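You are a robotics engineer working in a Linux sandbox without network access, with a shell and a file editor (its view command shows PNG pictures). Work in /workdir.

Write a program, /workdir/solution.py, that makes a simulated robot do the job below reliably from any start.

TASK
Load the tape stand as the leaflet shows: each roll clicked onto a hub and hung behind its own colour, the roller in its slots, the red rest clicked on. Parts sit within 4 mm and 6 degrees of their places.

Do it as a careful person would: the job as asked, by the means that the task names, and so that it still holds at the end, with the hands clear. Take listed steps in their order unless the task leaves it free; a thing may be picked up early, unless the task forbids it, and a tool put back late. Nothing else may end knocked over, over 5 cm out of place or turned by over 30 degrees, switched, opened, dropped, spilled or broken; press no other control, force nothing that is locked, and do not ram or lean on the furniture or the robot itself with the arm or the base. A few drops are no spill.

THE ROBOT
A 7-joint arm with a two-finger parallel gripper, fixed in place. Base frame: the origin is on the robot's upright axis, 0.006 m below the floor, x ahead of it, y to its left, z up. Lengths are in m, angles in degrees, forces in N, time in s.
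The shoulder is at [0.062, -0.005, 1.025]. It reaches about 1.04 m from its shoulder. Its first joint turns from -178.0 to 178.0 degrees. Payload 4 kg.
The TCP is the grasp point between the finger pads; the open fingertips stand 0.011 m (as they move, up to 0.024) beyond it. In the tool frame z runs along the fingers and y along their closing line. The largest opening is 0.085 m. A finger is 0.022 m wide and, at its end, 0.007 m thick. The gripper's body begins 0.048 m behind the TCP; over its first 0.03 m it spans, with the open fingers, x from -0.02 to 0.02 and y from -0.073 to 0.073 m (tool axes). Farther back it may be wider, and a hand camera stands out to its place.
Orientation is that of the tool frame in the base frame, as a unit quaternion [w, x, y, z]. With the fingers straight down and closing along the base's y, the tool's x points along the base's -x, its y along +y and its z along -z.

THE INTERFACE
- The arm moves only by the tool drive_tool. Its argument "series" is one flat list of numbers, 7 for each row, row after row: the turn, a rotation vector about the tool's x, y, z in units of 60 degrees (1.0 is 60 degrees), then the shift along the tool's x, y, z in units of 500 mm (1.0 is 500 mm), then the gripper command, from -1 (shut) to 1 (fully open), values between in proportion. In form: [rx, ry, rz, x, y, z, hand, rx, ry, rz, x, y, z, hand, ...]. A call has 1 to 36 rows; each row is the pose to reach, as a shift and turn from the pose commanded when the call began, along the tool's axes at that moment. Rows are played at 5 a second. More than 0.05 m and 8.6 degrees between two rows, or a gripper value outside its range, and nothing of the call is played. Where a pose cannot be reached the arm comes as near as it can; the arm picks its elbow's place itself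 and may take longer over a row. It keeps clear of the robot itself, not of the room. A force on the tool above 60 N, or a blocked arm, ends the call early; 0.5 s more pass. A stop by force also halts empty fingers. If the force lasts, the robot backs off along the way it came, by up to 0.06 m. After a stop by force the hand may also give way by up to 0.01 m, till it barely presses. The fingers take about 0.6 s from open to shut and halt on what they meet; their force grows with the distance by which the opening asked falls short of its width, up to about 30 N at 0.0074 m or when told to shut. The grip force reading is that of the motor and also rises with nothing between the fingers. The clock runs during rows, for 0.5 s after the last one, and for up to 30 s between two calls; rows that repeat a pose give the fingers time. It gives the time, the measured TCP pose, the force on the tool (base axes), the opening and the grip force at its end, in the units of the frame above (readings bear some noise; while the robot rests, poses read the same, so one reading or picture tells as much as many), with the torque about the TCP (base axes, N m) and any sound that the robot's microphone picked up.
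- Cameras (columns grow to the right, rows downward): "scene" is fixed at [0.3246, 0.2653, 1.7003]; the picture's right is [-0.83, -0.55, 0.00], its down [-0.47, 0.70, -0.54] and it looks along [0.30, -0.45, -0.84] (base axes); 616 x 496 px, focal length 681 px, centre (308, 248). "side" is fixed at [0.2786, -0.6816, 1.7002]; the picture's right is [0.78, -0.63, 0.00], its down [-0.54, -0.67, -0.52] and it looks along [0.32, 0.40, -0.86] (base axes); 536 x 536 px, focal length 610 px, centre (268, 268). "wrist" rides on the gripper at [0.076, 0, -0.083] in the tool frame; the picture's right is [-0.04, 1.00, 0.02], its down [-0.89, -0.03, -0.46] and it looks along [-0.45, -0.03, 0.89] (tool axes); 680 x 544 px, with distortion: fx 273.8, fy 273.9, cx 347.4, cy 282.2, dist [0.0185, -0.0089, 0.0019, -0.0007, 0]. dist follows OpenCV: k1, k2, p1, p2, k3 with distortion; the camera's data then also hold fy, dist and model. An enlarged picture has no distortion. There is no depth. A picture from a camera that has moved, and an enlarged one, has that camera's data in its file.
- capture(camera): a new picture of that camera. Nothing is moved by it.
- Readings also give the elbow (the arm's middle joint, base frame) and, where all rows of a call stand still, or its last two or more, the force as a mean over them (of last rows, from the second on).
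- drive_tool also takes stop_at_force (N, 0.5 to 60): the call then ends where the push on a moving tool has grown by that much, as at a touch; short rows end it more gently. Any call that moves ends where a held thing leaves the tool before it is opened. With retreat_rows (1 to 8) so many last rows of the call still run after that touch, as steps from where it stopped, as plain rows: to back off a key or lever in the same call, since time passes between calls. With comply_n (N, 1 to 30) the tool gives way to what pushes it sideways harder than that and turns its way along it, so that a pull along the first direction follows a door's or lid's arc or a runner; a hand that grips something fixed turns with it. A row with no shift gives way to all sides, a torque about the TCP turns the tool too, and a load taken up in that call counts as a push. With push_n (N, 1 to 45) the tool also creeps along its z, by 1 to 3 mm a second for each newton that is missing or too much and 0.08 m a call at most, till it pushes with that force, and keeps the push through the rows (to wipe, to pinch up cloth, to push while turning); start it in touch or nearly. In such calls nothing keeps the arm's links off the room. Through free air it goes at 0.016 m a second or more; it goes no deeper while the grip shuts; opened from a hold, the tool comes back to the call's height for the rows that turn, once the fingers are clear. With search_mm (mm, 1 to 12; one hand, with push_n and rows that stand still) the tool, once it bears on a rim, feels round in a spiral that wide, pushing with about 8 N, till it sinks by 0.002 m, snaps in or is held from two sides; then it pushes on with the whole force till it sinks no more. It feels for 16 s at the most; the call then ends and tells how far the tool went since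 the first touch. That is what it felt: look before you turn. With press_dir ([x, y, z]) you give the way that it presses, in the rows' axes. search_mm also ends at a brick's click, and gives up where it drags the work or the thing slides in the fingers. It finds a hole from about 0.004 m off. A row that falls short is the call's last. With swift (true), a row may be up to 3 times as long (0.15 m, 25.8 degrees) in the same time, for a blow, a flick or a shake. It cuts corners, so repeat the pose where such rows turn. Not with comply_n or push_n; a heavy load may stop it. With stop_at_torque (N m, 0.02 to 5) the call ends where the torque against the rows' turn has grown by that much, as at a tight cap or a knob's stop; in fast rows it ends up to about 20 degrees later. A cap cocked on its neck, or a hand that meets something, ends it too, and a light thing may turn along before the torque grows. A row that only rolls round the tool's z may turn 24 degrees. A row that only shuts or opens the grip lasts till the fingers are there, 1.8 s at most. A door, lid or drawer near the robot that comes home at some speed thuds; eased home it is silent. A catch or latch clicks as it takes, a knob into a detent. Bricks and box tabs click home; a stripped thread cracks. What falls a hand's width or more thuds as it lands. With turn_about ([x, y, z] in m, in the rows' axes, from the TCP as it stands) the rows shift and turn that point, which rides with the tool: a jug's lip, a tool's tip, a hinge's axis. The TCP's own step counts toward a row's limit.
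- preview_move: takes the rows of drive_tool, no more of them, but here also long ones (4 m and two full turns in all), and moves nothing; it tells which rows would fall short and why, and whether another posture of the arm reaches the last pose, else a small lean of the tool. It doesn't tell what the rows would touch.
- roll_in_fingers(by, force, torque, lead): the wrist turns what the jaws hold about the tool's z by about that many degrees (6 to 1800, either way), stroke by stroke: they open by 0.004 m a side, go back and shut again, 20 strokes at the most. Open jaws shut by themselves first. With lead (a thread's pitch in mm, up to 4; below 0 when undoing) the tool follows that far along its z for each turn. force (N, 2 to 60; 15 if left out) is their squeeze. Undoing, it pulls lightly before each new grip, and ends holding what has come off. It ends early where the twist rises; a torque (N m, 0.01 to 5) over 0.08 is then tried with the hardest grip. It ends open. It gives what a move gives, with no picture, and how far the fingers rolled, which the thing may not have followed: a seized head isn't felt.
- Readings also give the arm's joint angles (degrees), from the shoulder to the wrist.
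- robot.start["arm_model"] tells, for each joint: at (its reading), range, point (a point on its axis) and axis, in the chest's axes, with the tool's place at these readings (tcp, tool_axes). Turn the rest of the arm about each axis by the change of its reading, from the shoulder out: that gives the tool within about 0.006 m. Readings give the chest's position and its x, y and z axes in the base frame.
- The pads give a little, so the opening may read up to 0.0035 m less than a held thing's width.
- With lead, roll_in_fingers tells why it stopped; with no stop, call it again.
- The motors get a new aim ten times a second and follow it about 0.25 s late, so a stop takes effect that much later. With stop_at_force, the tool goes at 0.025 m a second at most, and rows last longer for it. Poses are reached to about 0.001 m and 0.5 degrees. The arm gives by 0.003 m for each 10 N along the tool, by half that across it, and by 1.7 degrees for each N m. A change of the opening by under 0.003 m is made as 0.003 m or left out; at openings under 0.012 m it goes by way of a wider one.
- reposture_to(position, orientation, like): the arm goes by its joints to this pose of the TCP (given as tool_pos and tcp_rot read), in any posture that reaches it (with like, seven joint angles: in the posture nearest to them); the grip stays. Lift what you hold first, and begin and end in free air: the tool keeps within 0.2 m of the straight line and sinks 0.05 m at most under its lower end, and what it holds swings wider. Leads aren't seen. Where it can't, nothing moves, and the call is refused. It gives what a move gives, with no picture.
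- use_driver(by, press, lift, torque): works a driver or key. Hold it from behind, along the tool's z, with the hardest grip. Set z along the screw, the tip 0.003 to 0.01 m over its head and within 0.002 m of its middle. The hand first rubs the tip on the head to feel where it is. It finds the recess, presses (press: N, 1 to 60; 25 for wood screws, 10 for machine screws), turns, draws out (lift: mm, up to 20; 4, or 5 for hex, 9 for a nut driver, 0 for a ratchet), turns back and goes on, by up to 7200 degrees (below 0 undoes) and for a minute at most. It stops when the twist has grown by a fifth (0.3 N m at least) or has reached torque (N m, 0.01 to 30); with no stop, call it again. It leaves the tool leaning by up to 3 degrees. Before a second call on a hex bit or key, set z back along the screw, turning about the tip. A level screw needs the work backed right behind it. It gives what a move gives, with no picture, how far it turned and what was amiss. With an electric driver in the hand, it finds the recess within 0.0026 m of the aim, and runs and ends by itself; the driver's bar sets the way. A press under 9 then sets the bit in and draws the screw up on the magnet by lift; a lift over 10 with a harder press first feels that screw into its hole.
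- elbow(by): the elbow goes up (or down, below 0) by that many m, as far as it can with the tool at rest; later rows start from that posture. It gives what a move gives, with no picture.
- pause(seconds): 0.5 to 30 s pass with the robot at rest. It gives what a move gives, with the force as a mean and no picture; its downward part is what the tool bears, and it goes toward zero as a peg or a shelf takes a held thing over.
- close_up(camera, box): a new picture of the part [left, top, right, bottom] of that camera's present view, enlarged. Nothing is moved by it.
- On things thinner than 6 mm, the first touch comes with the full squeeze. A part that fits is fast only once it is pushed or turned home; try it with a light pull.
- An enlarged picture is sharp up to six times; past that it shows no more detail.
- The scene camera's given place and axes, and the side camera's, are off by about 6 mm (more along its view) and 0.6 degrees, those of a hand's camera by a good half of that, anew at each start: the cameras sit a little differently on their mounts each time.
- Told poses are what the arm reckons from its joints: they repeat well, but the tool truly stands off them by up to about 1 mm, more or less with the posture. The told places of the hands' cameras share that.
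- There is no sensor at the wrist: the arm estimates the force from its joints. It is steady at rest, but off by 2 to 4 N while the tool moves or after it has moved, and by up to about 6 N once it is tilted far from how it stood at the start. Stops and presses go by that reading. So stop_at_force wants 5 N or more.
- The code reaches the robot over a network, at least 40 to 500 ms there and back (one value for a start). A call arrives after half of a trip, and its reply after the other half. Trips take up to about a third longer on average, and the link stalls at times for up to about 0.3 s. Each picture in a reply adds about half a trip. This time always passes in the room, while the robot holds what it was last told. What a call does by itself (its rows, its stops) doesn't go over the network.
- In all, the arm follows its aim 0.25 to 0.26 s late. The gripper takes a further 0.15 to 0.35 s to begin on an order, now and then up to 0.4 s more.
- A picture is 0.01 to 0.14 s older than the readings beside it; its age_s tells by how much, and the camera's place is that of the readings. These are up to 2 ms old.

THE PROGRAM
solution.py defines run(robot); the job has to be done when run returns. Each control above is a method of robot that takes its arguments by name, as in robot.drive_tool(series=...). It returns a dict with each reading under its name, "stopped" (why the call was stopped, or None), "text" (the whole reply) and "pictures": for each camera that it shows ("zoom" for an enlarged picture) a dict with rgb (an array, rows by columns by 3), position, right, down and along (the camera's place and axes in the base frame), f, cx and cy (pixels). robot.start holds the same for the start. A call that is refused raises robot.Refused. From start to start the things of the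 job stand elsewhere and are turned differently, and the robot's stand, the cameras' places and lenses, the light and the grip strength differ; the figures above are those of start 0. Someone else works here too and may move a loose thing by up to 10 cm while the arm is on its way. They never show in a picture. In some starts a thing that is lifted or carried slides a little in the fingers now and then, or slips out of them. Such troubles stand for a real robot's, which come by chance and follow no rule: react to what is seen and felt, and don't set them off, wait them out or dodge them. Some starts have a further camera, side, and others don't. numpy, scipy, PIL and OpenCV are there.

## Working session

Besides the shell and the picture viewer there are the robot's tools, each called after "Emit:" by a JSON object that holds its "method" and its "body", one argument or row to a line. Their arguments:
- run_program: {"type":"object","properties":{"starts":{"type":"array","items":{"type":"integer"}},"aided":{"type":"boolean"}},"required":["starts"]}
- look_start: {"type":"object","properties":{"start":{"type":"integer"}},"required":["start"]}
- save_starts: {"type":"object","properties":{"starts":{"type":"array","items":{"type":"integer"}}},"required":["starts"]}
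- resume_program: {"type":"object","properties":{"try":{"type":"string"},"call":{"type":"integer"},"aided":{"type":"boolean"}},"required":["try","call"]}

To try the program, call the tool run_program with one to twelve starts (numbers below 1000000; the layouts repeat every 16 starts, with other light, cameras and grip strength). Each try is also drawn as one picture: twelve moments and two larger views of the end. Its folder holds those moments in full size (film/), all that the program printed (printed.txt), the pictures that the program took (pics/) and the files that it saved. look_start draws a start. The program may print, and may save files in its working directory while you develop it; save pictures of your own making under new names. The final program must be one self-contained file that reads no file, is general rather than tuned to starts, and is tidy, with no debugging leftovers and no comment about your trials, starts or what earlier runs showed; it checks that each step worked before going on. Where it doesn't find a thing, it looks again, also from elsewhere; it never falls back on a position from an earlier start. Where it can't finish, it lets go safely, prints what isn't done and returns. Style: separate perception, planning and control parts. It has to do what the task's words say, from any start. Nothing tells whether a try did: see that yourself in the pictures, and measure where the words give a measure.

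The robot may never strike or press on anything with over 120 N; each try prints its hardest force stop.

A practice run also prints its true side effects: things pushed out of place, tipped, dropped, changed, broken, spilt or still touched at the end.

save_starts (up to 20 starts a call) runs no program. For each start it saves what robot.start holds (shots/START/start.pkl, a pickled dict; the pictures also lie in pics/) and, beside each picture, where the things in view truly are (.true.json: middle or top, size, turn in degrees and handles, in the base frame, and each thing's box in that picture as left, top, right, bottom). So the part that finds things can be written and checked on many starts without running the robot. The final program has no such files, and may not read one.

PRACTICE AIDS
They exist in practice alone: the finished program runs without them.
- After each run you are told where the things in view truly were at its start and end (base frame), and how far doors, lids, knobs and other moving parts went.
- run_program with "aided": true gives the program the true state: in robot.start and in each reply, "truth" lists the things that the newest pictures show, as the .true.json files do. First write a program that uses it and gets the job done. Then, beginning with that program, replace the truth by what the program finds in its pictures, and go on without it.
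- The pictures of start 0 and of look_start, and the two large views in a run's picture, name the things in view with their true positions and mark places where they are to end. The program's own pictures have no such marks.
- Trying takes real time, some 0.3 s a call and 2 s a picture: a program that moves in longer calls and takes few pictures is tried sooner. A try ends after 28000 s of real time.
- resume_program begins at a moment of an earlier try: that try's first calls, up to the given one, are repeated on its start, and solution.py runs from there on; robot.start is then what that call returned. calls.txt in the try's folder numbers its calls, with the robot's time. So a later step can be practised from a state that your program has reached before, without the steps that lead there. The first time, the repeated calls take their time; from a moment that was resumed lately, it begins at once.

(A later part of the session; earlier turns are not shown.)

```bash
cd /workdir; cat src/e_planning.py
```

```text
# ======================================================================================
# Planning
# ======================================================================================

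# ---- The arm's reach, with the elbow upright ----

SHOULDER = np.array([0.06, 0, 1.025])
UPPER_ARM, FOREARM, WRIST_TO_TCP = 0.4208, 0.3143, 0.3096

# For some joints: the lowest angle used, the comfortable range, and the highest angle used.
JOINT_RANGES = {3: (16, 42, 120, 140), 4: (-160, -120, 120, 160),
                5: (12, 30, 98, 113), 6: (-163, -125, 125, 163)}


def joints_for(tools):
    """The joint angles for each of some tool poses, given as matrices."""
    tools = np.reshape(tools, (-1, 4, 4))
    wrist = tools[:, :3, 3] - WRIST_TO_TCP * tools[:, :3, 2] - SHOULDER
    span = np.linalg.norm(wrist, axis=1)
    bend = np.arccos(np.clip((span ** 2 - UPPER_ARM ** 2 - FOREARM ** 2)
                             / (2 * UPPER_ARM * FOREARM), -1, 1))
    pan = np.arctan2(wrist[:, 1], wrist[:, 0])
    pitch = np.arccos(wrist[:, 2] / span) - np.arctan2(FOREARM * np.sin(bend),
                                                       UPPER_ARM + FOREARM * np.cos(bend))
    forearm = Rotation.from_euler("ZY", np.c_[pan, pitch + bend])
    W = forearm.inv().as_matrix() @ tools[:, :3, :3] @ turn(Z, 180)
    return np.degrees(np.c_[pan, pitch, 0 * pan, bend, -np.arctan2(W[:, 1, 2], W[:, 0, 2]),
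                            np.arccos(np.clip(W[:, 2, 2], -1, 1)),
                            -np.arctan2(W[:, 2, 1], -W[:, 2, 0])])


def tool_for(q):
    upper = turn(Z, q[0]) @ turn(Y, q[1])
    lower = upper @ turn(Z, -q[2]) @ turn(Y, q[3])
    R = lower @ turn(Z, -q[4]) @ turn(Y, q[5]) @ turn(Z, 180 - q[6])
    return Pose(R, SHOULDER + (UPPER_ARM * upper + FOREARM * lower + WRIST_TO_TCP * R) @ Z)


def strain(tools, shift=0):
    """The cost of each tool pose: none in the joints' middle ranges, infinite out of reach."""
    tools = np.array(tools).reshape(-1, 4, 4)
    tools[:, :3, 3] += shift
    q, cost = joints_for(tools), 0
    # A wrist that is bent backward straightens as the hand rises, so its bend counts less.
    q[:, 5] *= np.sin(np.radians(np.maximum(abs(q[:, 4]), 90))) ** 2
    for joint, (lowest, low, high, highest) in JOINT_RANGES.items():
        excess = np.maximum((low - q[:, joint]) / (low - lowest),
                            (q[:, joint] - high) / (highest - high))
        cost = cost + np.where(excess < 1, np.maximum(excess, 0) ** 2, np.inf)
    return cost


# ---- Room for the hand ----

APPROACH, HOVER, LIFT = 0.055, 0.045, 0.03


class Room:
    """Tells how much room there is among the known things, leaving out one loose part."""

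    def __init__(self, scene, but=None):
        self.scene = scene
        self.cloud = np.vstack([thing.cloud() for thing in scene.things(but)])

    def around(self, thing):
        corners = thing.corners()
        near = ((self.cloud > corners.min(0) - 0.03) & (self.cloud < corners.max(0) + 0.03)).all(1)
        return min(thing.distance(self.cloud[near]).min(initial=0.03),
                   self.scene.backdrop.distance(corners).min())

    def under(self, hand):
        """The hand's room over the ground, less a margin that grows away from the fingertips."""
        margin = 0.04 * MM * np.maximum(-hand.shape.corners()[:, 2], 0)
        return (self.scene.ground.distance(hand.corners()) - margin).min()

    def crowding(self, tool, width, opening):
        """The cost of the hand's coming in along its fingers and closing on a width."""
        hands = [hand_at(tool, width)] + [hand_at(tool.shifted(-back * tool.z), opening)
                                          for back in (0, 0.015, 0.035, APPROACH)]
        if min(self.under(hand) for hand in hands[:2]) < 0.001:
            return np.inf
        gap = 0.008
        for hand in hands:
            gap = min(gap, self.around(hand))
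            if gap < 0.001:
                return np.inf
        return ((0.008 - gap) / 0.005) ** 2


def carried(tool, load, sag=0):
    """The hand at a pose and the load that it holds there, also as the load would hang if
    it sagged in the fingers by up to some degrees."""
    things, pads = [hand_at(tool, 0.07)], tool.out(PADS)
    if load:
        pose = tool @ load.pose
        axis = tool.y * (np.cross(Z, pose.p - pads) @ tool.y)
        things += [load.at(pose.turned(turn(axis, degrees), pads))
                   for degrees in range(0, sag + 1, 20)]
    return things


def raised(tool, load, sag, height):
    """The pose lifted till the hand and its load are over a height, and drawn back
    toward the robot as far as its reach asks."""
    lift = max(0, height - min(thing.bottom() for thing in carried(tool, load, sag)))
    inward = unit(level(SHOULDER - tool.p + WRIST_TO_TCP * tool.z))
    shifts = lift * Z + np.outer(np.linspace(0, lift, 9), inward)
    costs = strain([tool.matrix()] * len(shifts), shifts) + np.linspace(0, 2, 9)
    return tool.shifted(shifts[costs.argmin()])


def plan_route(scene, start, goal, load):
    """Postures to pass by the joints, from above the start to above the goal. A bar is
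    given as much room to sag as the reach allows."""
    room, board = Room(scene), scene.stand.pose.p[2]
    sags = (60, 40, 20, 0) if load and load.kind in BARS else (0,)
    heights = board + np.array([0.06, 0.08, 0.1, 0.12, 0.15, 0.19, 0.24])

    def is_clear(a, b, sag):
        steps = 2 + int(abs(b - a).max() / 4 + abs(b - a)[:4].max() / 1.5)
        return all(thing.bottom() > board + 0.045 and room.around(thing) > 0.014
                   for q in np.linspace(a, b, steps) for thing in carried(tool_for(q), load, sag))

    for sag, height in itertools.product(sags, heights):
        ends = [raised(end, load, sag, height).matrix() for end in (start, goal)]
        if sag and np.isinf(strain(ends)).any():
            continue
        a, b = joints_for(ends)
        middle = tool_for((a + b) / 2)
        detours = [joints_for(raised(middle.shifted(-back * X), load, sag, height).matrix())[0]
                   for back in (0, 0.06, 0.14)]
        for route in [[a, b]] + [[a, via, b] for via in detours]:
            if all(is_clear(*leg, sag) for leg in zip(route, route[1:])):
                return route
    return None


def plan_view(scene, bracket, point, distance, twist=0, slant=0):
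    """A tool pose from which the camera sees a point past the fingers. It is twisted and
    slanted about as asked, and leans toward the robot as far as the reach calls for."""
    room, tools, costs = Room(scene), [], []
    outward = turn(Z, heading(point - SHOULDER))
    for lean, roll in itertools.product(range(-30, 66, 5), range(-120, 121, 15)):
        sight = outward @ turn(Y, -lean) @ turn(Z, roll) @ turn(Y, -slant)
        R = sight @ turn(Y, -10) @ DOWN
        tools.append(Pose(R, point + distance * sight @ Z - R @ bracket.p))
        costs.append((lean / 25) ** 2 + ((roll - twist) / 40) ** 2)
    costs = costs + strain([tool.matrix() for tool in tools])
    for i in np.argsort(costs)[:np.isfinite(costs).sum()]:
        hand = hand_at(tools[i], FULL_OPENING)
        if min(room.around(hand), room.under(hand)) > 0.018:
            return tools[i]
    return None


# ---- Grips ----

Hold = namedtuple("Hold", "hand width cost")  # hand: the tool's pose in the part's frame
Stance = namedtuple("Stance", "cost tool opening hold skew")


def hand_across(width, lean, lowest=None, along=0, short=0):
    """The tool closed along y on a width, leaning about y, its fingertips down to a level."""
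    sine, cosine = abs(np.sin(np.radians(lean))), np.cos(np.radians(lean))
    past = 0.007 + 0.004 * sine ** 2 - short
    height = 0 if lowest is None else lowest + past * cosine + 0.011 * sine
    R = turn(Y, -lean) @ DOWN
    return Pose(R, (along, 0, height) - (fingertip(width) - past) * R[:, 2])


# In the rest's frame: axes with x along it and z up, as it lies on its face or on its side.
ON_FACE, ON_SIDE = Pose(turn(Z, 90)), Pose(turn(Y, 90) @ turn(Z, 90))


def bar_holds(kind, scale):
    """A bar is held deep, and a little toward the camera, which then sees that end of it."""
    wide, high = 2 * BAR_HALF_WIDTH * scale, 2 * REST_HALF_HEIGHT * scale
    sections = {"roller": [(Pose(turn(Y, 90)), wide, wide)],
                "rest": [(ON_FACE, wide, high), (ON_SIDE, high, wide)]}[kind]
    for (axes, width, height), lean, along in itertools.product(
            sections, (-10, 0, 10, 20, 30, 40, 48, 54, 60), (-80, -60, -40, -20, 0, 20, 40, 65)):
        cost = ((along - 20) / 35) ** 2 + ((lean - 10) / 60) ** 2
        for over in (-0.0015, 0.0022, 0.005) if along + 2 * lean >= 20 else ():
            hand = hand_across(width, lean, over - height / 2, along * scale)
            yield Hold(axes @ hand, width, cost + 140 * (over + 0.0015))


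def round_holds(kind, scale):
    """Holds across a diameter. An awkward hub may also be held by its flange or its axle,
    and an awkward roll by its faces."""
    width = 2 * scale * (BARREL_RADIUS if kind == "hub" else ROLL_RADIUS)
    lowest = 0.0025 - ROLL_HALF * scale
    if kind == "spool":
        leans = (20, 50, 55, 60, 64, 66, 68, 70, 75, *range(80, 131, 10), 160)
        for lean, side, short in itertools.product(leans, (1, -1), (0, 0.004)):
            yield Hold(hand_across(width, side * lean, short=short), width,
                       200 * short + 0.4 * (side < 0))
    else:
        for lean in (-45, -30, -20, -10, 0, 10, 20, 30, 45, 60):
            yield Hold(hand_across(width, lean, lowest), width, (lean / 40) ** 2)
    if kind == "hub":
        for lean in (75, 90, 100):
            yield Hold(hand_across(width, lean, lowest, short=0.005), width, 2)
        width, flange = 2 * FLANGE_RADIUS * scale, Pose(p=(0, 0, -11 * scale))
        for lean in (75, 90, 105, 130):
            yield Hold(flange @ hand_across(width, lean, short=0.004), width, 2)
        width = 2 * AXLE_RADIUS * scale
        for lean in (50, 72, 90):
            hand = hand_across(width, lean, FLANGE_BACK * scale + 0.0015, short=0.004)
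            yield Hold(Pose(turn(Y, 180)) @ hand, width, 3)
    else:
        width = 2 * ROLL_HALF * scale
        for side in (90, -90):
            hand = hand_across(width, 0, FLANGE_RADIUS * scale + 0.0015)
            yield Hold(Pose(turn(X, side)) @ hand, width, 6)


@lru_cache(maxsize=None)
def symmetries(kind):
    """The turns that leave a kind of part as it is, as matrices."""
    step = {"roll": 15, "hub": 15, "spool": 5, "roller": 5, "rest": 180}[kind]
    flips = (0,) if kind in ("hub", "spool") else (0, 180)
    return np.array([Pose(turn(Y, flip) @ turn(Z, degrees)).matrix()
                     for flip in flips for degrees in range(0, 360, step)])


def stances(kind, poses, hold, rise, near=None, skews=(0,)):
    """The tool poses in reach that have a hold on a part at one of some poses, best first.
    With a skew, the jaws come down askew of a bar and turn it as they close."""
    frames = np.array([pose.matrix() for pose in poses])
    ways = (frames[:, None] @ symmetries(kind)).reshape(-1, 4, 4)
    square, heights = ways @ hold.hand.matrix(), ways[:, 2, 3] - ways[:, 2, 3].min()
    square, heights = (a[square[:, 2, 2] < -0.3] for a in (square, heights))
    found = []
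    for skew in skews if len(square) else ():
        tools = square.copy()
        tools[:, :3, :3] = turn(Z, skew) @ square[:, :3, :3]
        tools[:, :3, 3] += (square - tools)[:, :3, :3] @ PADS
        costs = np.max([strain(tools, shift) for shift in
                        (0, rise * Z, -APPROACH * tools[:, :3, 2])], axis=0)
        costs += 2 * (1 + tools[:, 2, 2]) + 2 * tools[:, 2, 1] ** 2 + abs(skew) / 10
        costs += 0.1 * (1 - tools[:, 0, 0]) + heights / 0.004
        if near is not None:
            costs += 2 * np.linalg.norm(tools[:, :3, :3] - near.R, axis=(1, 2))
        slant = np.radians(abs(skew))
        across = hold.width / np.cos(slant) + 0.032 * np.tan(slant)
        for i in np.flatnonzero(np.isfinite(costs)):
            tool = Pose(tools[i, :3, :3], tools[i, :3, 3])
            found += [Stance(costs[i] + extra, tool, min(across + play, FULL_OPENING), hold, skew)
                      for play, extra in ((0.014, 0), (0.007, 0.7))]
    return sorted(found, key=lambda stance: stance.cost)


def roomiest(room, options, part=None):
    """The best of some stances once their crowding counts. A part to be picked up
    needs room to swing in line with the jaws."""
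    best = Stance(np.inf, None, None, None, 0)
    for stance in options:
        if stance.cost >= best.cost:
            break
        cost = stance.cost + room.crowding(stance.tool, stance.hold.width, stance.opening)
        if cost < best.cost and (part is None or swings_freely(room, part, stance)):
            best = stance._replace(cost=cost)
    return best


def swings_freely(room, part, stance):
    if not stance.skew:
        return True
    beside = min(0.002, room.around(part) - 0.001)
    under = min(0, room.scene.gap_under(part)) - 0.003
    angles = np.linspace(0, stance.skew, 1 + abs(stance.skew) // 5)[1:]
    return all(room.around(swung) > beside and room.scene.gap_under(swung) > under
               for swung in swivelled(part, stance.tool.out(PADS), angles))


def plan_grip(scene, part, targets):
    """The stance in which to take a part so that it can be put at one of some poses."""
    room, options = Room(scene, part), []
    skews = (0, 15, -15, 30, -30, 45, -45, 57, -57) if part.kind in BARS else (0,)
    for hold in (bar_holds if part.kind in BARS else round_holds)(part.kind, part.scale):
        picks = stances(part.kind, [part.pose], hold, LIFT, skews=skews)
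        places = stances(part.kind, targets, hold, HOVER) if picks else []
        if places:
            options.append((hold.cost + picks[0].cost + places[0].cost, hold, picks, places))
    best, lowest = None, np.inf
    for bound, hold, picks, places in sorted(options, key=lambda option: option[0]):
        if bound >= lowest:
            break
        pick = roomiest(room, picks, part)
        cost = hold.cost + pick.cost + (roomiest(room, places).cost if pick.tool else 0)
        if cost < lowest:
            best, lowest = pick, cost
    return best


def plan_placing(scene, load, width, targets, near=None):
    """The stance that puts the held load at one of some poses."""
    hold = Hold(load.pose.inverse(), width, 0)
    best = roomiest(Room(scene), stances(load.kind, targets, hold, HOVER, near))
    return best if best.tool else None


def plan_letting_go(load, width, point):
    """An upright stance with the load's lowest point at a point, however it is held."""
    tool = Pose(turn(Z, heading(point)) @ DOWN, point)
    rise = point[2] - min(thing.bottom() for thing in carried(tool, load))
    return Stance(0, tool.shifted(rise * Z), min(width + 0.014, FULL_OPENING), None, 0)


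def plan_tamping(scene, part):
    """The stance in which the fingertips rest on top of a part, to press it home."""
    opening, top, axes = {"roll": (34 * part.scale, ROLL_HALF, Pose()),
                          "rest": (0.0, REST_HALF_HEIGHT, ON_FACE)}[part.kind]
    options = []
    for lean in (0, 8, -8, 16):
        hold = Hold(axes @ hand_across(opening, lean, top * part.scale), opening, abs(lean) / 8)
        options += [stance._replace(cost=stance.cost + hold.cost, opening=opening)
                    for stance in stances(part.kind, [part.pose], hold, LIFT)]
    best = roomiest(Room(scene, part), sorted(options, key=lambda stance: stance.cost))
    return best if best.tool else None


def plan_tipping(scene, rest):
    """For a rest that lies on its side: the tool's pose with the shut fingertips on one
    upper edge, and the arc along which they roll it onto its face."""
    room, options, bite = Room(scene, rest), [], 0.004
    height, width = 2 * BAR_HALF_WIDTH * rest.scale, 2 * REST_HALF_HEIGHT * rest.scale

    def way(stance):
        return unit(level(rest.pose.z) * rest.pose.into(stance.tool.p)[2])

    def falls_freely(stance):
        beside = rest.at(rest.pose.shifted(height * way(stance)))
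        on_a_top = abs(rest.pose.y[2]) < 0.01 and abs(scene.gap_under(beside)) < 0.002
        return on_a_top and room.around(beside) > 0.002

    for lean, side in itertools.product((0, 10, 20, 30), (1, -1)):
        hand = hand_across(0, lean, height / 2).shifted(side * (width / 2 - bite + FINGER) * Y)
        options += filter(falls_freely,
                          stances("rest", [rest.pose], Hold(ON_SIDE @ hand, 0, 0), LIFT))
    best = roomiest(room, sorted((stance._replace(opening=0) for stance in options),
                                 key=lambda stance: stance.cost))
    if best.tool is None:
        return None
    spoke, axis = height * Z - bite * way(best), np.cross(Z, way(best))
    return best.tool, [turn(axis, degrees) @ spoke for degrees in range(0, 61, 10)]


# ---- Where parts go ----

class Seat(namedtuple("Seat", "anchor axes middle entry")):
    """A part's place on another thing, and the height over it at which they engage (mm)."""

    @property
    def pose(self):
        return Pose(self.anchor.pose.R @ self.axes, self.anchor.out(self.middle))


def seat_on_stand(scene, name):
    if name == "rest":
        return Seat(scene.stand, np.eye(3), (PIN_X, 0, POST_TOP + REST_HALF_HEIGHT), 8)
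    if name == "roller":
        return Seat(scene.stand, turn(X, 90), (ROLLER_X, 0, ROLLER_Z), 14)
    y = BAY_PITCH * (1 - scene.bay_colours.index(name))
    return Seat(scene.stand, turn(X, 90), (BAY_X, y, BAY_Z), 28)


def seat_on_hub(hub):
    return Seat(hub, np.eye(3), (0, 0, 0), 20)


def seat_in_socket(socket):
    return Seat(socket, np.eye(3), (0, 0, SOCKET_TOP + FLANGE_BACK + 0.3), 12)


def free_places(scene, part, handy=False):
    """Poses in which to let a part go on the board, nearby and well clear of other things."""
    room, places = Room(scene, part), []
    ways = LAID_OUT[part.kind] + ([] if handy else LET_GO[part.kind])
    drops = (0,) if handy else (0, 0.003, 0.007)
    spots = [scene.stand.out((x, y, 0)) for x in range(-90, 91, 30)
             for y in range(-360, 361, 40) if abs(y) > 150]
    spots.sort(key=lambda spot: length(spot - part.pose.p) + 2 * length(spot - SHOULDER))
    for spot in spots:
        for (R, height), yaw in itertools.product(ways, range(0, 360, 45)):
            lying = part.at(Pose(scene.stand.pose.R @ turn(Z, yaw) @ R,
                                 spot + height * part.scale * Z))
            x, y, _ = scene.stand.into(lying.corners()).T
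            on_board = BOARD_X[0] + 20 < x.min() and abs(y).max() < BOARD_Y[1] - 10
            if on_board and room.around(lying) > 0.022:
                places += [lying.pose.shifted(drop * Z) for drop in drops]
        if len(places) >= 100 * len(ways):
            break
    return places


def handy_places(scene, part, goal):
    """Free places in which a part ends up such that it can go to a goal with one grip;
    a spool, even if it settles a little lower."""
    places = free_places(scene, part, handy=True)
    if part.kind not in ("hub", "spool"):
        return places
    settling = -0.003 * Z * (part.kind == "spool")
    handy = (pose for pose in places if plan_grip(scene, part.at(pose.shifted(settling)), [goal]))
    return list(itertools.islice(handy, 12))
```

```bash
cd /workdir; tail -c +7000 runs/046_start12/log.txt | cut -c1-170 | awk '{k=$3" "$4; if (k==p && $3=="plan_grip") {n++} else {if(n)print "   x" n; n=0; print}; p=k}' | head -70
```

```text
 hd -90.1 ERR [-0.4  0.   1. ] Ttilt 90 w 54.0 cpu 0.5
[138 223s] seat sup 0.83 [-0.6 -0.1 -0.3] [-0.2  0.  -0.1]
[140 226s] feel [ 0.4 -0.5  0.7] 0.47deg F [-2.1 -0.7 -0.1]
[144 233s] feel [-0.3  0.4  0.2] 0.08deg F [ 0.5 -2.3  0. ]
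[145 233s] load sup 0.89 slid [ 0.   0.3 -0.1] 0.1deg spool/green [39.5  0.3 53. ] tilt 89.8 hd -90.1 ERR [-0.8 -0.   0.8] Ttilt 90 w 53.6 cpu 0.4
[148 237s] seated True sup 0.93 [-1.2 -0.3  0.1] spool/green [39.5 -0.2 53.2] tilt 90.1 hd -90.1 ERR [-0.8 -0.5  0.9] Ttilt 90
[148 237s] === STEP orange
[155 246s] identify OK 5 sup 0.78 hub/ [ 41.6 160.5  13.5] tilt 107.9 hd 179.8 ERR [-0.4  0.7  1.3] Ttilt 108 cpu 2.2
[156 246s] identify no 2 sup -0.58 roller/ [-68.1  -3.6  12.4] tilt 90.7 hd -89.5 ERR [-38.7 263.3  -0.8] Ttilt 90 cpu 0.4
[156 246s] surveyed ['orange', 'hub'] cpu 7.2
[156 246s] plan_grip None
[156 246s] plan_grip cost 0.5 tilt 26 camhd -23 hold [ 2.9  0.  18.7] open 38 skew 0 q [ 18.  43.   0.  86.  35.  45. -68.] cpu 0.2
   x11
[156 246s] plan_grip None
[156 246s] plan_grip cost 0.1 tilt 0 camhd 5 hold [ 16.5   0.  -31.3] open 22 skew 0 q [ 7. 61.  0. 39. -0. 80. -1.] cpu 0.1
[161 265s] identify OK 1 sup 0.89 hub/ [ 42.  160.4  13.6] tilt 107.7 hd 179.8 ERR [0.  0.6 1.3] Ttilt 108 cpu 0.2
[166 272s] feel [ 0.3  0.  -0.1] 0.24deg F [ 1.   1.1 -0.5]
[167 274s] closed 7.8 F [ 1.8  0.6 -0.7]
[168 276s] plan_placing cost 0.0 tilt 0 camhd 5 hold [ 16.5   0.  -31.3] open 22 skew 0 q [ 6. 58.  0. 45. -0. 76. -1.] cpu 0.0
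[168 276s] plan_placing cost 0.0 tilt 0 camhd 5 hold [ 16.5   0.  -31.3] open 22 skew 0 q [ 6. 58.  0. 45. -0. 76. -1.] cpu 0.0
[172 279s] load sup 0.72 slid [-0.1  0.5  0.7] 0.3deg hub/ [ 28.5 152.   57.9] tilt 107.7 hd 180.0 ERR [0.4 0.  0.7] Ttilt 108 w 7.8 cpu 3.0
[174 287s] feel [0.2 0.2 1.4] 0.23deg F [0.7 1.8 0.3]
[176 290s] PRINT Trying again: the hub could not go to its seat as it lay.
[176 290s] === STEP orange
[182 300s] identify OK 12 sup 0.79 hub/ [ 28.2 151.3  13.6] tilt 107.7 hd 176.6 ERR [0.1 1.3 1.4] Ttilt 107 cpu 4.7
[183 300s] identify no 2 sup -0.58 roller/ [-73.9  -3.2  11.2] tilt 90.0 hd 89.8 ERR [-44.4 263.2  -2. ] Ttilt 90 cpu 0.3
[183 300s] surveyed ['orange', 'hub'] cpu 13.2
[183 300s] plan_grip None
[183 300s] plan_grip cost 1.2 tilt 32 camhd 20 hold [ 2.9  0.  18.7] open 38 skew 0 q [ 22.  46.   0.  82.  41.  53. -30.] cpu 0.3
   x11
[183 300s] plan_grip None
[183 300s] plan_grip cost 0.0 tilt 0 camhd 2 hold [ 16.5   0.  -31.3] open 22 skew 0 q [ 6. 59.  0. 45. -0. 77. -4.] cpu 0.1
[188 325s] identify OK 1 sup 0.89 hub/ [ 29.1 150.6  13.7] tilt 107.4 hd 176.5 ERR [1.1 0.7 1.4] Ttilt 107 cpu 0.2
[193 333s] feel [ 0.3  0.1 -0.1] 0.26deg F [ 1.5 -0.4 -3.2]
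[194 334s] closed 7.8 F [ 1.4 -0.5 -3.2]
[195 336s] plan_placing cost 0.0 tilt 0 camhd 5 hold [ 16.5   0.  -31.3] open 22 skew 0 q [ 6. 58.  0. 45. -0. 76. -1.] cpu 0.0
[195 336s] plan_placing cost 0.0 tilt 0 camhd 5 hold [ 16.5   0.  -31.3] open 22 skew 0 q [ 6. 58.  0. 45. -0. 76. -1.] cpu 0.0
[199 339s] load sup 0.79 slid [-0.5  0.4  0.7] 0.6deg hub/ [ 28.2 152.   58. ] tilt 108.1 hd 179.4 ERR [ 0.1 -0.   0.8] Ttilt 108 w 7.8 cpu 0.2
[201 345s] feel [-0.3 -0.2  1.3] 0.41deg F [0.6 0.6 0.7]
[203 348s] PRINT Trying again: the hub could not go to its seat as it lay.
[203 348s] === STEP orange
[209 358s] identify OK 12 sup 0.78 hub/ [ 27.7 153.1  13.6] tilt 107.6 hd -179.1 ERR [-0.6  1.   1.4] Ttilt 107 cpu 4.9
[210 358s] identify no 2 sup -0.58 roller/ [-73.8  -0.7  11.3] tilt 90.0 hd 90.1 ERR [-44.5 265.6  -1.9] Ttilt 90 cpu 0.3
[210 358s] surveyed ['orange', 'hub'] cpu 13.2
[210 358s] plan_grip None
[210 358s] plan_grip cost 1.2 tilt 32 camhd 20 hold [ 2.9  0.  18.7] open 38 skew 0 q [ 22.  46.   0.  82.  41.  53. -30.] cpu 0.3
   x11
[210 358s] plan_grip None
[210 358s] plan_grip cost 0.0 tilt 0 camhd 6 hold [ 16.5   0.  -31.3] open 22 skew 0 q [ 6. 58.  0. 45.  0. 77.  0.] cpu 0.1
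[215 383s] identify OK 1 sup 0.91 hub/ [ 28.7 152.5  13.7] tilt 107.4 hd -179.3 ERR [0.6 0.5 1.4] Ttilt 107 cpu 0.2
[220 391s] feel [ 0.   0.2 -0.7] 0.52deg F [ 2.8  1.  -2.8]
[221 392s] closed 7.8 F [ 2.9  0.7 -2.7]
[222 394s] plan_placing cost 0.0 tilt 0 camhd 5 hold [ 16.5   0.  -31.3] open 22 skew 0 q [ 6. 58.  0. 45. -0. 76. -1.] cpu 0.0
[222 394s] plan_placing cost 0.0 tilt 0 camhd 5 hold [ 16.5   0.  -31.3] open 22 skew 0 q [ 6. 58.  0. 45. -0. 76. -1.] cpu 0.0
[226 397s] load sup 0.74 slid [0.2 0.4 0.3] 1.2deg hub/ [ 28.8 151.7  57.6] tilt 108.8 hd 179.1 ERR [0.7 0.7 1.3] Ttilt 109 w 7.8 cpu 2.9
[228 405s] feel [-0.   0.1  1.5] 0.23deg F [-0.8  1.4  0.3]
[230 408s] PRINT Trying again: the hub could not go to its seat as it lay.
[230 408s] === STEP orange
[236 418s] identify OK 12 sup 0.80 hub/ [ 27.7 153.1  13.6] tilt 107.6 hd -179.2 ERR [-0.5  1.1  1.4] Ttilt 107 cpu 0.2
[237 418s] identify no 2 sup -0.56 roller/ [-74.2  -4.   10.8] tilt 89.4 hd 89.7 ERR [-44.6 262.4  -2.4] Ttilt 90 cpu 0.3
[237 418s] surveyed ['orange', 'hub'] cpu 10.1
[237 418s] plan_grip None
[237 418s] plan_grip cost 1.1 tilt 32 camhd 20 hold [ 2.9  0.  18.7] open 38 skew 0 q [ 22.  46.   0.  82.  41.  53. -30.] cpu 0.3
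   x11
[237 418s] plan_grip None
[237 418s] plan_grip cost 0.0 tilt 0 camhd 6 hold [ 16.5   0.  -31.3] open 22 skew 0 q [ 6. 58.  0. 45.  0. 77.  0.] cpu 0.1
[242 441s] identify OK 1 sup 0.89 hub/ [ 28.5 152.5  13.7] tilt 107.4 hd -179.4 ERR [0.3 0.6 1.4] Ttilt 107 cpu 0.2
[247 448s] feel [-1.  -0.1 -0.4] 0.34deg F [ 2.2  0.8 -3. ]
[248 450s] closed 7.8 F [ 1.6  0.6 -2. ]
[249 452s] plan_placing cost 0.0 tilt 0 camhd 5 hold [ 16.5   0.  -31.3] open 22 skew 0 q [ 6. 58.  0. 45. -0. 76. -1.] cpu 0.0
```

View /workdir/runs/046_start12/film.png

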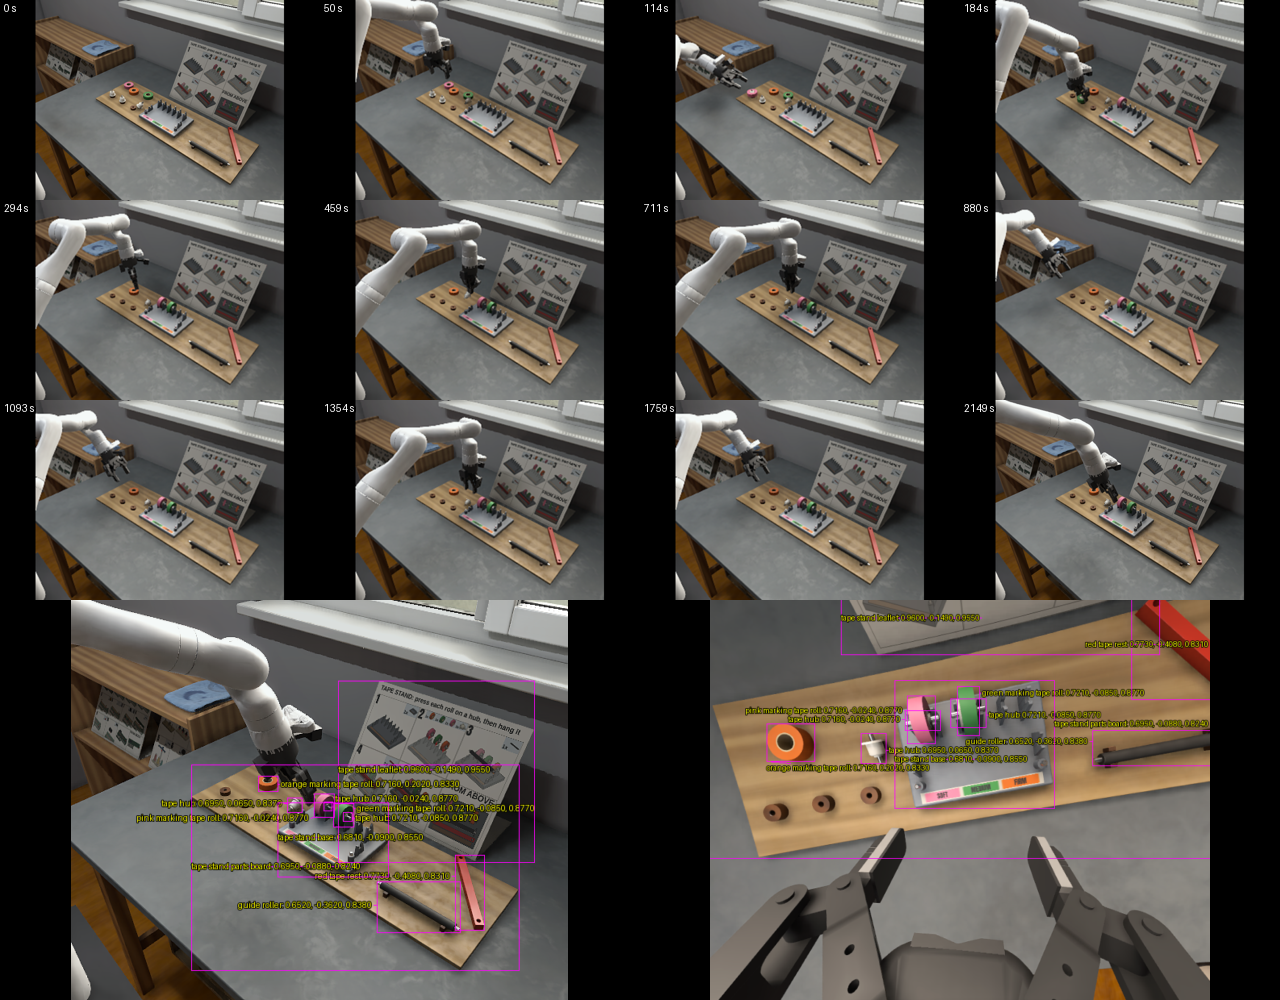

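```bash
cd /workdir; cat src/c_kit.py; cat dev/lib.py; cat dev/ed.py
```

```text
# The stand's frame: origin under the middle of its base, x to its back, y to its left.
BASE_TOP, STAND_TOP = 19.8, 65.0
BAY_PITCH, BAY_X, BAY_Z = 64.55, 42.7, 55.7
ROLLER_X, ROLLER_Z = -13.5, 41.6
PIN_X, PIN_Y, POST_TOP = -45.8, 95.8, 37.8
LABEL_X = -66.9
BOARD_X, BOARD_Y, BOARD_THICKNESS = (-121, 151), (-424, 424), 12
SOCKET_PLACES, SOCKET_TOP = [(-45.4, 191.8), (-45.4, 277.6), (-45.4, 363.4)], 11.8
ROLL_RADIUS, ROLL_HALF = 28.6, 9.5
AXLE_RADIUS, BARREL_RADIUS, FLANGE_RADIUS, FLANGE_BACK = 4, 12.5, 18, 12.5
BAR_HALF_WIDTH, REST_HALF_HEIGHT = 9.0, 7.9


def add_fork(shape, x, y, top):
    """An upright plate with a chamfered slot."""
    half = [(4.7, top - 13.3), (4.7, top - 5.1), (8.55, top), (11, top), (18, BASE_TOP)]
    profile = half + [(-a, z) for a, z in half[::-1]]
    faces = (y - 2.45, y + 2.45)
    for face in faces:
        shape.loop([(x + a, face, z) for a, z in profile])
    for a, z in profile:
        shape.line((x + a, faces[0], z), (x + a, faces[1], z))
    for side in (1, -1):
        prong = half[1:] + [(4.7, BASE_TOP)]
        shape.solid([(x + side * a, face, z) for a, z in prong for face in faces])
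    shape.box((x - 6, x + 6), faces, (BASE_TOP, top - 13.3))


def rectangle(xs, ys, z):
    return [(xs[0], ys[0], z), (xs[1], ys[0], z), (xs[1], ys[1], z), (xs[0], ys[1], z)]


def stand_shape():
    shape = Shape(2.4)
    shape.box((-80, 80), (-115, 115), (0, BASE_TOP))
    shape.loop(rectangle((LABEL_X - 9.1, LABEL_X + 9.1), (-100.9, 100.9), BASE_TOP))
    for y in (-BAY_PITCH, 0, BAY_PITCH):
        shape.loop(rectangle((LABEL_X - 7.3, LABEL_X + 7.3), (y - 29.2, y + 29.2), BASE_TOP))
        for side in (1, -1):
            add_fork(shape, BAY_X, y + side * 16.35, STAND_TOP)
    for side in (1, -1):
        add_fork(shape, ROLLER_X, side * 94.45, 50.8)
        shape.cylinder(7.5, BASE_TOP, POST_TOP, (PIN_X, side * PIN_Y))
        shape.cylinder(4, POST_TOP, 43.5, (PIN_X, side * PIN_Y))
        shape.ring((PIN_X, side * PIN_Y, 45.8), 2.5)
    return shape


def roll_shape():
    shape = Shape(1.5)
    shape.cylinder(ROLL_RADIUS, -ROLL_HALF, ROLL_HALF)
    for z, radius in itertools.product((-ROLL_HALF, ROLL_HALF), (12.85, 15.0)):
        shape.ring((0, 0, z), radius)
    return shape


def hub_shape():
    """Its z runs from the flange to the barrel's free end."""
    shape = Shape(1.2)
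    shape.cylinder(FLANGE_RADIUS, -FLANGE_BACK, -ROLL_HALF)
    shape.cylinder(BARREL_RADIUS, -ROLL_HALF, 7.5)
    shape.ring((0, 0, 9.7), 10.8)
    shape.drum(10.8, 0, 9.7)
    shape.cylinder(7.5, 9.7, 12.7)
    shape.cylinder(AXLE_RADIUS, 12.7, 22.7)
    shape.cylinder(AXLE_RADIUS, -22.6, -FLANGE_BACK)
    for z in (23.7, -23.6):
        shape.ring((0, 0, z), 3)
    return shape


def spool_shape():
    """A roll on its hub."""
    shape = hub_shape()
    shape.include(roll_shape(), np.zeros(3))
    return shape


def socket_shape():
    shape = Shape(1.2)
    shape.cylinder(15, 0, SOCKET_TOP)
    shape.ring((0, 0, SOCKET_TOP), 4.7)
    return shape


def roller_shape():
    shape = Shape(1.5)
    shape.cylinder(BAR_HALF_WIDTH, -90.1, 90.1)
    shape.cylinder(AXLE_RADIUS, -100, 100)
    return shape


def rest_shape():
    shape = Shape(1.5)
    xs, ys = (-BAR_HALF_WIDTH, BAR_HALF_WIDTH), (-106.8, 106.8)
    zs = (-REST_HALF_HEIGHT, REST_HALF_HEIGHT)
    shape.box(xs, ys, zs)
    for z in zs:
        shape.loop(rectangle(xs, ys, z))
        for y in (-PIN_Y, PIN_Y):
            shape.ring((0, y, z), 4.55)
    for x, y in itertools.product(xs, ys):
        shape.line((x, y, zs[0]), (x, y, zs[1]))
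    return shape


def cradle_shape():
    """The two saddles on the board in which the roller is laid out."""
    shape = Shape(4)
    for y, (xs, top) in itertools.product((-353, -212), (((-70, -64), 14), ((-64, -46), 5),
                                                         ((-46, -40), 14))):
        shape.box(xs, (y - 6, y + 6), (0, top))
        shape.loop(rectangle(xs, (y - 6, y + 6), top))
    return shape


def backdrop_shape(right=(168, -362, 0), left=(168, 362, 0)):
    """The room that the leaflet takes up, from the two ends of its foot. Till those are
    measured, it is all the room behind the board."""
    shape, axes = Shape(), turn(Z, heading(np.subtract(left, right)) - 90)
    outline = [(-8, -20), (122, 330), (432, 330), (432, -20)]
    shape.solid([level(end) + axes @ (x, y, z)
                 for x, z in outline for end, y in ((right, -8), (left, 8))])
    return shape


def ground_shape():
    """The table, the board and the stand's base plate."""
    shape = Shape(5)
    shape.box((-2000, 2000), (-2000, 2000), (-500, -BOARD_THICKNESS))
    shape.box(BOARD_X, BOARD_Y, (-100, 0))
    shape.box((-80, 80), (-115, 115), (-100, BASE_TOP))
    shape.loop(rectangle(BOARD_X, BOARD_Y, 0))
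    shape.loop(rectangle((-80, 80), (-115, 115), BASE_TOP))
    return shape


def fingertip(opening):
    """How far the fingertips stand beyond the TCP at an opening (both in m)."""
    return -0.033 + np.sqrt(0.057 ** 2 - (opening / 2 - 0.006) ** 2)


@lru_cache(maxsize=None)
def hand_shape(opening_mm):
    """The gripper with its camera, in mm in the tool frame."""
    shape, w, tip = Shape(), opening_mm / 2, fingertip(opening_mm * MM) / MM
    for s in (1, -1):
        shape.box((-11, 11), (s * w, s * (w + 7)), (tip - 39, tip))
        rib = [(7, w, tip - 5), (7, w + 10.5, tip - 5), (7, w + 13, tip - 14),
               (8, w + 14, tip - 42), (8, w, tip - 42)]
        links = [(14, w + 3, tip - 38), (14, w + 18, tip - 38), (14, w + 31, tip - 50),
                 (19, w + 1, tip - 54), (20, 8, -85), (20, 57 + w / 2.5, -85),
                 (20, 57 + w / 2.5, -68)]
        for corners in (rib, links):
            shape.solid([(t * x, s * y, z) for x, y, z in corners for t in (1, -1)])
    shape.box((-20, 20), (-34, 34), (-95, -48))
    shape.drum(42, -330, -94)
    shape.box((62, 106), (-24, 24), (-114, -73))
    shape.box((-54, -28), (-19, 19), (-116, -75))
    shape.box((30, 78), (-47, 47), (-160, -132))
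    return shape


def hand_at(tool, opening):
    return Thing(hand_shape(round(opening / MM)), tool, MM)


STAND, SOCKET, CRADLE = stand_shape(), socket_shape(), cradle_shape()
BACKDROP, GROUND = backdrop_shape(), ground_shape()
SHAPES = {"roll": roll_shape(), "hub": hub_shape(), "spool": spool_shape(),
          "roller": roller_shape(), "rest": rest_shape()}
TAPE_COLOURS, BARS = ("pink", "green", "orange"), ("roller", "rest")
FULL_OPENING, FINGER = 0.085, 0.007
PADS = np.array([0, 0, 0.012])  # About where the pads meet a part, in the tool frame.


def attitudes(*rows):
    """From rows of tilt about y, tilt about x and the middle's height: (axes, height)."""
    return [(turn(X, pitch) @ turn(Y, tilt), height) for tilt, pitch, height in rows]


# How each part lies on a flat top, and how it may lie on other things.
LYING = {"roll": attitudes((0, 0, 9.5), (90, 0, 28.6)),
         "hub": attitudes((0, 0, 24.5), (36, 0, 21.2), (108, 0, 13.6)),
         "spool": attitudes((0, 0, 24.5), (30, 0, 22.3), (90, 0, 28.6)),
         "roller": attitudes((0, 90, 12)),
         "rest": attitudes((0, 0, 7.9))}
PROPPED = {kind: attitudes(*[(tilt, 0, height) for tilt in (0, 22, 45, 65, 88)
                             for height in (25, 50)]) for kind in ("roll", "spool")}
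PROPPED["hub"] = attitudes(*[(tilt, 0, 28) for tilt in (20, 60, 85, 130, 170)])
PROPPED.update({kind: attitudes(*[(0, flat + pitch, height) for pitch, height in (
    (6, 20), (14, 32), (22, 45), (0, 32), (8, 48), (0, 60), (14, 65))])
    for kind, flat in (("roller", 90), ("rest", 0))})

# How a part is best laid out on a flat top so that it ends up handy, and how else it may be.
LAID_OUT = {"roll": attitudes((0, 0, 9.5)),
            "hub": attitudes((36, 0, 21.2)),
            "spool": attitudes((30, 0, 22.5), (150, 0, 22.5)),
            "roller": attitudes((0, 90, 9)),
            "rest": attitudes((0, 0, 7.9), (90, 0, 9))}
LET_GO = {"roll": attitudes((25, 0, 20.7), (50, 0, 28)),
          "hub": attitudes((108, 0, 13.6)),
          "spool": attitudes((55, 0, 29), (125, 0, 29)),
          "roller": attitudes((0, 100, 26)),
          "rest": attitudes((0, 10, 26.5))}


class Scene:
    """What is known of the bench: the stand, the board's fittings and the parts."""

    def __init__(self, stand, bay_colours):
        self.stand, self.scale, self.bay_colours = stand, stand.scale, bay_colours
        self.ground, self.backdrop, self.cradle = (
            Thing(shape, stand.pose, stand.scale) for shape in (GROUND, BACKDROP, CRADLE))
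        self.sockets = [Thing(SOCKET, Pose(stand.pose.R, stand.out((x, y, 0))), stand.scale)
                        for x, y in SOCKET_PLACES]
        self.loose, self.placed, self.last_seen = [], {}, {}
        self.clicked = set()  # The names of the parts that have been heard to click.
        self.fallen = set()  # The names of those that lie as they fell.
        self.hints = {}  # For each name, where that part lay last and where it was going.

    def part(self, kind, colour, pose):
        return Thing(SHAPES[kind], pose, self.scale, kind, colour)

    def things(self, but=None):
        """All that stands on the ground, except for one loose part."""
        loose = [t for t in self.loose if but is None or not self.same(t, but)]
        return [self.stand, self.cradle, *self.sockets, *self.placed.values(), *loose]

    @staticmethod
    def same(a, b):
        return a.name == b.name and (a.kind != "hub" or length(a.pose.p - b.pose.p) < 0.018)

    def named(self, name):
        return [part for part in self.loose if part.name == name]

    def sort_of(self, name):
        """The kind and the colour of the part of a name."""
        if name in TAPE_COLOURS:
            return "spool" if name in self.clicked else "roll", name
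        return name, None

    def missing(self, name):
        """How many parts of a name are neither in their places nor known to lie somewhere."""
        count = len(set(TAPE_COLOURS) - self.clicked) if name == "hub" else name not in self.placed
        return count - len(self.named(name))

    def forget(self, part):
        self.loose = [t for t in self.loose if not self.same(t, part)]

    def note(self, part):
        self.forget(part)
        self.loose.append(part)
        self.last_seen[part.name] = part.pose.p

    def socket_under(self, part):
        near = [s for s in self.sockets if length(level(s.pose.p - part.pose.p)) < 0.006]
        return near[0] if near else None

    def gap_under(self, part):
        """A part's room over the ground; below 0 if it would reach into it."""
        return self.ground.distance(part.cloud()).min()

    def floor_at(self, point):
        """The height of the flat top under a point."""
        x, y, _ = self.stand.into(point)
        on_board = BOARD_X[0] < x < BOARD_X[1] and BOARD_Y[0] < y < BOARD_Y[1]
        z = BASE_TOP if abs(x) < 80 and abs(y) < 115 else 0 if on_board else -BOARD_THICKNESS
        return self.stand.pose.p[2] + z * self.scale
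import glob,pickle,time,sys
for f in sorted(glob.glob('/workdir/src/[a-z]_*.py')): exec(compile(open(f).read(),f,'exec'))
from mont import mont
np.set_printoptions(precision=4,suppress=True,linewidth=170)
def overlay(pic,things,others=()):
    im=(pic.rgb*255).astype(np.uint8).copy()
    for t in things:
        for a in visible_edges(t,pic,others)[1]: cv2.circle(im,tuple((a*16).astype(int)),12,(0,255,255),-1,cv2.LINE_AA,4)
    return im
def tool_of(r): q=r['tcp_rot']; return Pose(Rotation.from_quat([*q[1:],q[0]]).as_matrix(),r['tool_pos'])

from replay import calls,data
def P4(M): return Pose(M[:3,:3],M[:3,3])
class St: pass
def state(C,i):
    "picture, scene, load as the program had them at call i"
    s=C[i][2]['state']; o=St(); o.pic=Picture(data(C,i),P4(s['br']),P4(s['cor']),s['opening']); o.tool=P4(s['tool']); o.opening=s['opening']; o.who=s['who']; o.truth=C[i][2].get('truth'); o.br=P4(s['br']); o.scene=o.load=o.held=None
    if s['scene']:
        d=s['scene']; sc=o.scene=Scene(Thing(STAND,P4(d['stand']),d['scale']),list(TAPE_COLOURS)); mk=lambda t: sc.part(t[0],t[1],P4(t[2]))
        sc.loose=[mk(t) for t in d['loose']]; sc.placed={mk(t).name:mk(t) for t in d['placed']}; sc.clicked=d['mounted']
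        o.guesses=[mk(t) for t in s.get('guesses',[])]; o.found=s.get('found') and mk(s['found'])
        if s['load']: o.load=mk(s['load']); o.held=o.load.at(o.tool@o.load.pose)
    return o
import glob
def sub(f,a,b):
    f=glob.glob(f'/workdir/src/{f}_*.py')[0] if len(f)==1 else f
    s=open(f).read(); assert s.count(a)==1,(f,s.count(a),a); open(f,'w').write(s.replace(a,b,1))
def between(f,a,b,new):
    "replace from start of a up to (not including) b"
    f=glob.glob(f'/workdir/src/{f}_*.py')[0] if len(f)==1 else f
    s=open(f).read(); i=s.index(a); j=s.index(b,i+1) if b else len(s); open(f,'w').write(s[:i]+new+s[j:])
```

```bash
cd /workdir; cat dev/mock.py; cat dev/sagtest.py; ls dev; diff /tmp/src_033/e_planning.py src/e_planning.py | tail -30
```

```text
# the real job logic on random layouts, with a kinematic arm and perfect perception
import lib
from lib import *
import io,contextlib
def layout(seed):
    g=np.random.default_rng(seed); w=g.uniform(-1,1)
    k=(0.955+0.085*w+g.uniform(-.035,.035))*MM
    yaw=g.uniform(-13,13); e=g.beta(.5,.5,2)
    if seed%2: e=1-0.15*g.random(2)
    p=turn(Z,yaw)@(.575+.13*e[0],-.095-.21*e[1],0.765+0.06*w+g.uniform(-.055,.055))
    sc=Scene(Thing(STAND,Pose(turn(Z,yaw),p),k),list(TAPE_COLOURS)); S=sc.stand; R=S.pose.R
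    sc.note(sc.part('roller',None,Pose(R@turn(X,90),S.out((-55,-282,14)))))
    def put(mk):
        for _ in range(300):
            t=mk()
            if Room(sc).around(t)>0.004 and sc.gap_under(t)>-0.0008: return sc.loose.append(t)
        raise ValueError
    for i,so in enumerate(sc.sockets):
        if g.random()<0.1:
            A,h=LYING['hub'][g.choice([1,1,2])]
            put(lambda: sc.part('hub',None,Pose(turn(Z,g.uniform(0,360))@A,so.out(turn(Z,g.uniform(0,360))@(g.uniform(30,50),0,h)))))
        else: sc.note(sc.part('hub',None,seat_in_socket(so).pose))
    for c,y in zip(g.permutation(TAPE_COLOURS),(185,278,370)):
        put(lambda: sc.part('roll',str(c),Pose(p=S.out((g.uniform(35,100),y+g.uniform(-20,20),9.5)))))
    put(lambda: sc.part('rest',None,Pose(turn(Z,g.uniform(0,360)),S.out((g.uniform(10,110),g.uniform(-390,-260),7.9)))))
    return sc
class Robot:
    class Refused(Exception): pass
class A(Arm):
    def __init__(s): s.tool=Pose(turn(Y,180),(.45,.29,1.05)); s.load=None; s.clicks=0; s.opening=.085; s.force=np.zeros(3); s.stopped=None; s.lost_hold=False; s.command=1
    def play(s,shift,degrees=(0,0,0),*a,**k): s.tool=Pose(s.tool.R@spin(np.radians(degrees)),s.tool.p+shift); s.check()
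    def check(s):
        q=joints_for(s.tool.matrix())[0]
        if length(tool_for(q).p-s.tool.p)>.001 or abs(q[3])>147 or abs(q[5])>120: W['notes'].append(f'unreach {q.round()}')
    def swing_to(s,q):
        if s.load:
            a=joints_for(s.tool.matrix())[0]
            for m in np.linspace(a,q,12): W['path'].append((s.load.kind,*W['sc'].stand.pose.into((tool_for(m)@s.load.pose).p)))
        s.tool=tool_for(q); s.check()
    def press(s,*a): s.clicks+=1
    def open_to(s,w):
        if s.load:
            t=s.held(); s.load=None
            if t.kind=='hub' and angle(t.pose.z,Z)>20: t=t.at(Pose(turn(Z,heading(t.pose.z))@LYING['hub'][1][0],np.r_[t.pose.p[:2],W['sc'].stand.out((0,0,21.2))[2]]))
            W['sc'].loose.append(t)
        if w==0 and W.get('grip'):
            part,grip=W.pop('grip'); W['sc'].forget(part); w=grip.hold.width
            if grip.skew: W['sc'].loose.append(part.at(s.tool@grip.hold.hand.inverse()))
        s.opening=w
BR=state(calls('013_start100'),32).br
class Cam:
    bracket=BR
    def take(s,*a): return None
class J(Job):
    ATTEMPTS=4
    def __init__(s): s.robot=Robot; s.arm=A(); s.camera=Cam(); s.scene=None; s.angles=deque(s.SEARCH_ANGLES)
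    def measure_stand(s):
        s.arm.tool=Pose(turn(Y,-30)@DOWN,(.42,0,1.14)); s.scene=Scene(W['sc'].stand,list(TAPE_COLOURS))
        n=sum(s.view(s.scene.stand.out((0,0,30)),*v) for v in s.STAND_VIEWS)
        if n<4: W['notes'].append(f'views {n}')
    def survey(s,name):
        for t in W['sc'].loose:
            if s.scene.missing(t.name)>0 and not any(Scene.same(t,o) for o in s.scene.loose) and (t.name in BARS)==(name in BARS): s.scene.note(t)
    def mount_roll(s,c):
        Job.mount_roll(s,c); sp=s.scene.named(c)[0]; W['sc'].forget(s.scene.part('hub',None,sp.pose)); W['sc'].note(sp)
    def look_at_load(s): return True
    def look_at_seat(s,seat): return seat
    def is_in_place(s,p): return True
_pg=lib.plan_grip
def pg(sc,part,t):
    g=_pg(sc,part,t); W['grip']=g and (part,g); return g
lib.plan_grip=pg
lib.identify=lambda gs,pic,sc: min((t for t in W['sc'].loose if t.name==gs[0].name),key=lambda t:length(t.pose.p-gs[0].pose.p))
W={}
def one(seed):
    try: W.update(sc=layout(seed),notes=[],path=[])
    except ValueError: return None
    sc=W['sc']; o=io.StringIO(); hubs=[round(angle(t.pose.z,Z)) for t in sc.named('hub')]
    with contextlib.redirect_stdout(o): J().do()
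    L=o.getvalue().replace('Trying again: ','').split('\n')[:-1]
    L=[l for l in L if 'the hub could' not in l]
    if len(L)>1 or W['notes'] or 'loaded' not in L[-1]: print(seed,sc.stand.pose.p.round(2),round(heading(sc.stand.pose.x)),round(sc.scale*1e3,2),hubs,list(dict.fromkeys(L)),W['notes'][:2],flush=True)
    return 'loaded' in L[-1],W['path']
if __name__=='__main__':
    from multiprocessing import Pool
    R=[r for r in Pool(2).map(one,range(int(sys.argv[1]),int(sys.argv[2])),1) if r]
    print('ok',sum(r[0] for r in R),'of',len(R))
    for k in SHAPES:
        P=np.array([p[1:] for r in R for p in r[1] if p[0]==k])*1e3
        if len(P): print(k,'x',np.percentile(P[:,0],(5,25,50,95)).round(),'z',np.percentile(P[:,2],(5,50,95)).round())
from mock import *
import collections
A.time=0; J.deadline=1e9; J.measure_leaflet=lambda s: None
_pr,_ra=lib.plan_route,lib.raised
def ra(t,l,sag,h): W['sag']=sag; return _ra(t,l,sag,h)
def pr(sc,a,b,load):
    t=time.process_time(); r=_pr(sc,a,b,load)
    if load and load.kind in BARS: W['r'].append((load.kind,W['sag'],r and len(r),r and tool_for(r[-1]).p[2]-sc.stand.pose.p[2],r and length(level(tool_for(r[-1]).p-b.p)),r and length(level(tool_for(r[0]).p-a.p)),time.process_time()-t))
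    return r
lib.plan_route,lib.raised=pr,ra
def go(s):
    W['r']=[]; o=one(s); return o,W['r']
from multiprocessing import Pool
with Pool(2) as p: R=p.map(go,range(60))
for o,r in R:
    if o and ('Not done' in str(o[:4]) or 'unreach' in str(o[:4])): print(str(o[:4])[:250])
rs=[x for o,r in R for x in r]
print(collections.Counter(x[:3] for x in rs))
print(np.percentile([x[3:] for x in rs if x[2]],[0,50,90,100],axis=0))
P1.pkl
bars.py
bars2.py
behind.py
bright.py
build.sh
chaos.py
common.py
dimfit.py
dimfit2.py
dimfit3.py
dimfit4.py
e1.py
e2.py
e3.py
e4.py
ed.py
edge_rest.py
far.py
far2.py
hooks.py
hues.py
lay.py
leaf.py
leaf2.py
lib.py
looks.py
margins.sh
mock.py
mont.py
moved.py
moved2.py
moved3.py
only_orange.py
only_rest.py
postures.py
reach.py
reg.py
replay.py
sagged.py
sagtest.py
sum.sh
swings.py
t1.py
t2.py
t3.py
t4.py
t5.py
t6.py
t7.py
t8.py
t9.py
wide.py
<         detours = [joints_for(raised(middle.shifted(-back * X), load, height).matrix())[0]
---
>         detours = [joints_for(raised(middle.shifted(-back * X), load, sag, height).matrix())[0]
123c135
<             if all(is_clear(*leg) for leg in zip(route, route[1:])):
---
>             if all(is_clear(*leg, sag) for leg in zip(route, route[1:])):
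258c270,273
<     needed = min(0.002, room.around(part) - 0.001) if stance.skew else 0
---
>     if not stance.skew:
>         return True
>     beside = min(0.002, room.around(part) - 0.001)
>     under = min(0, room.scene.gap_under(part)) - 0.003
260c275
<     return all(room.around(swung) > needed
---
>     return all(room.around(swung) > beside and room.scene.gap_under(swung) > under
386c401,402
<     """Free places in which a part ends up such that it can go to a goal with one grip."""
---
>     """Free places in which a part ends up such that it can go to a goal with one grip;
>     a spool, even if it settles a little lower."""
390,391c406,408
<     return list(itertools.islice((pose for pose in places
<                                   if plan_grip(scene, part.at(pose), [goal])), 12))
---
>     settling = -0.003 * Z * (part.kind == "spool")
>     handy = (pose for pose in places if plan_grip(scene, part.at(pose.shifted(settling)), [goal]))
>     return list(itertools.islice(handy, 12))
```

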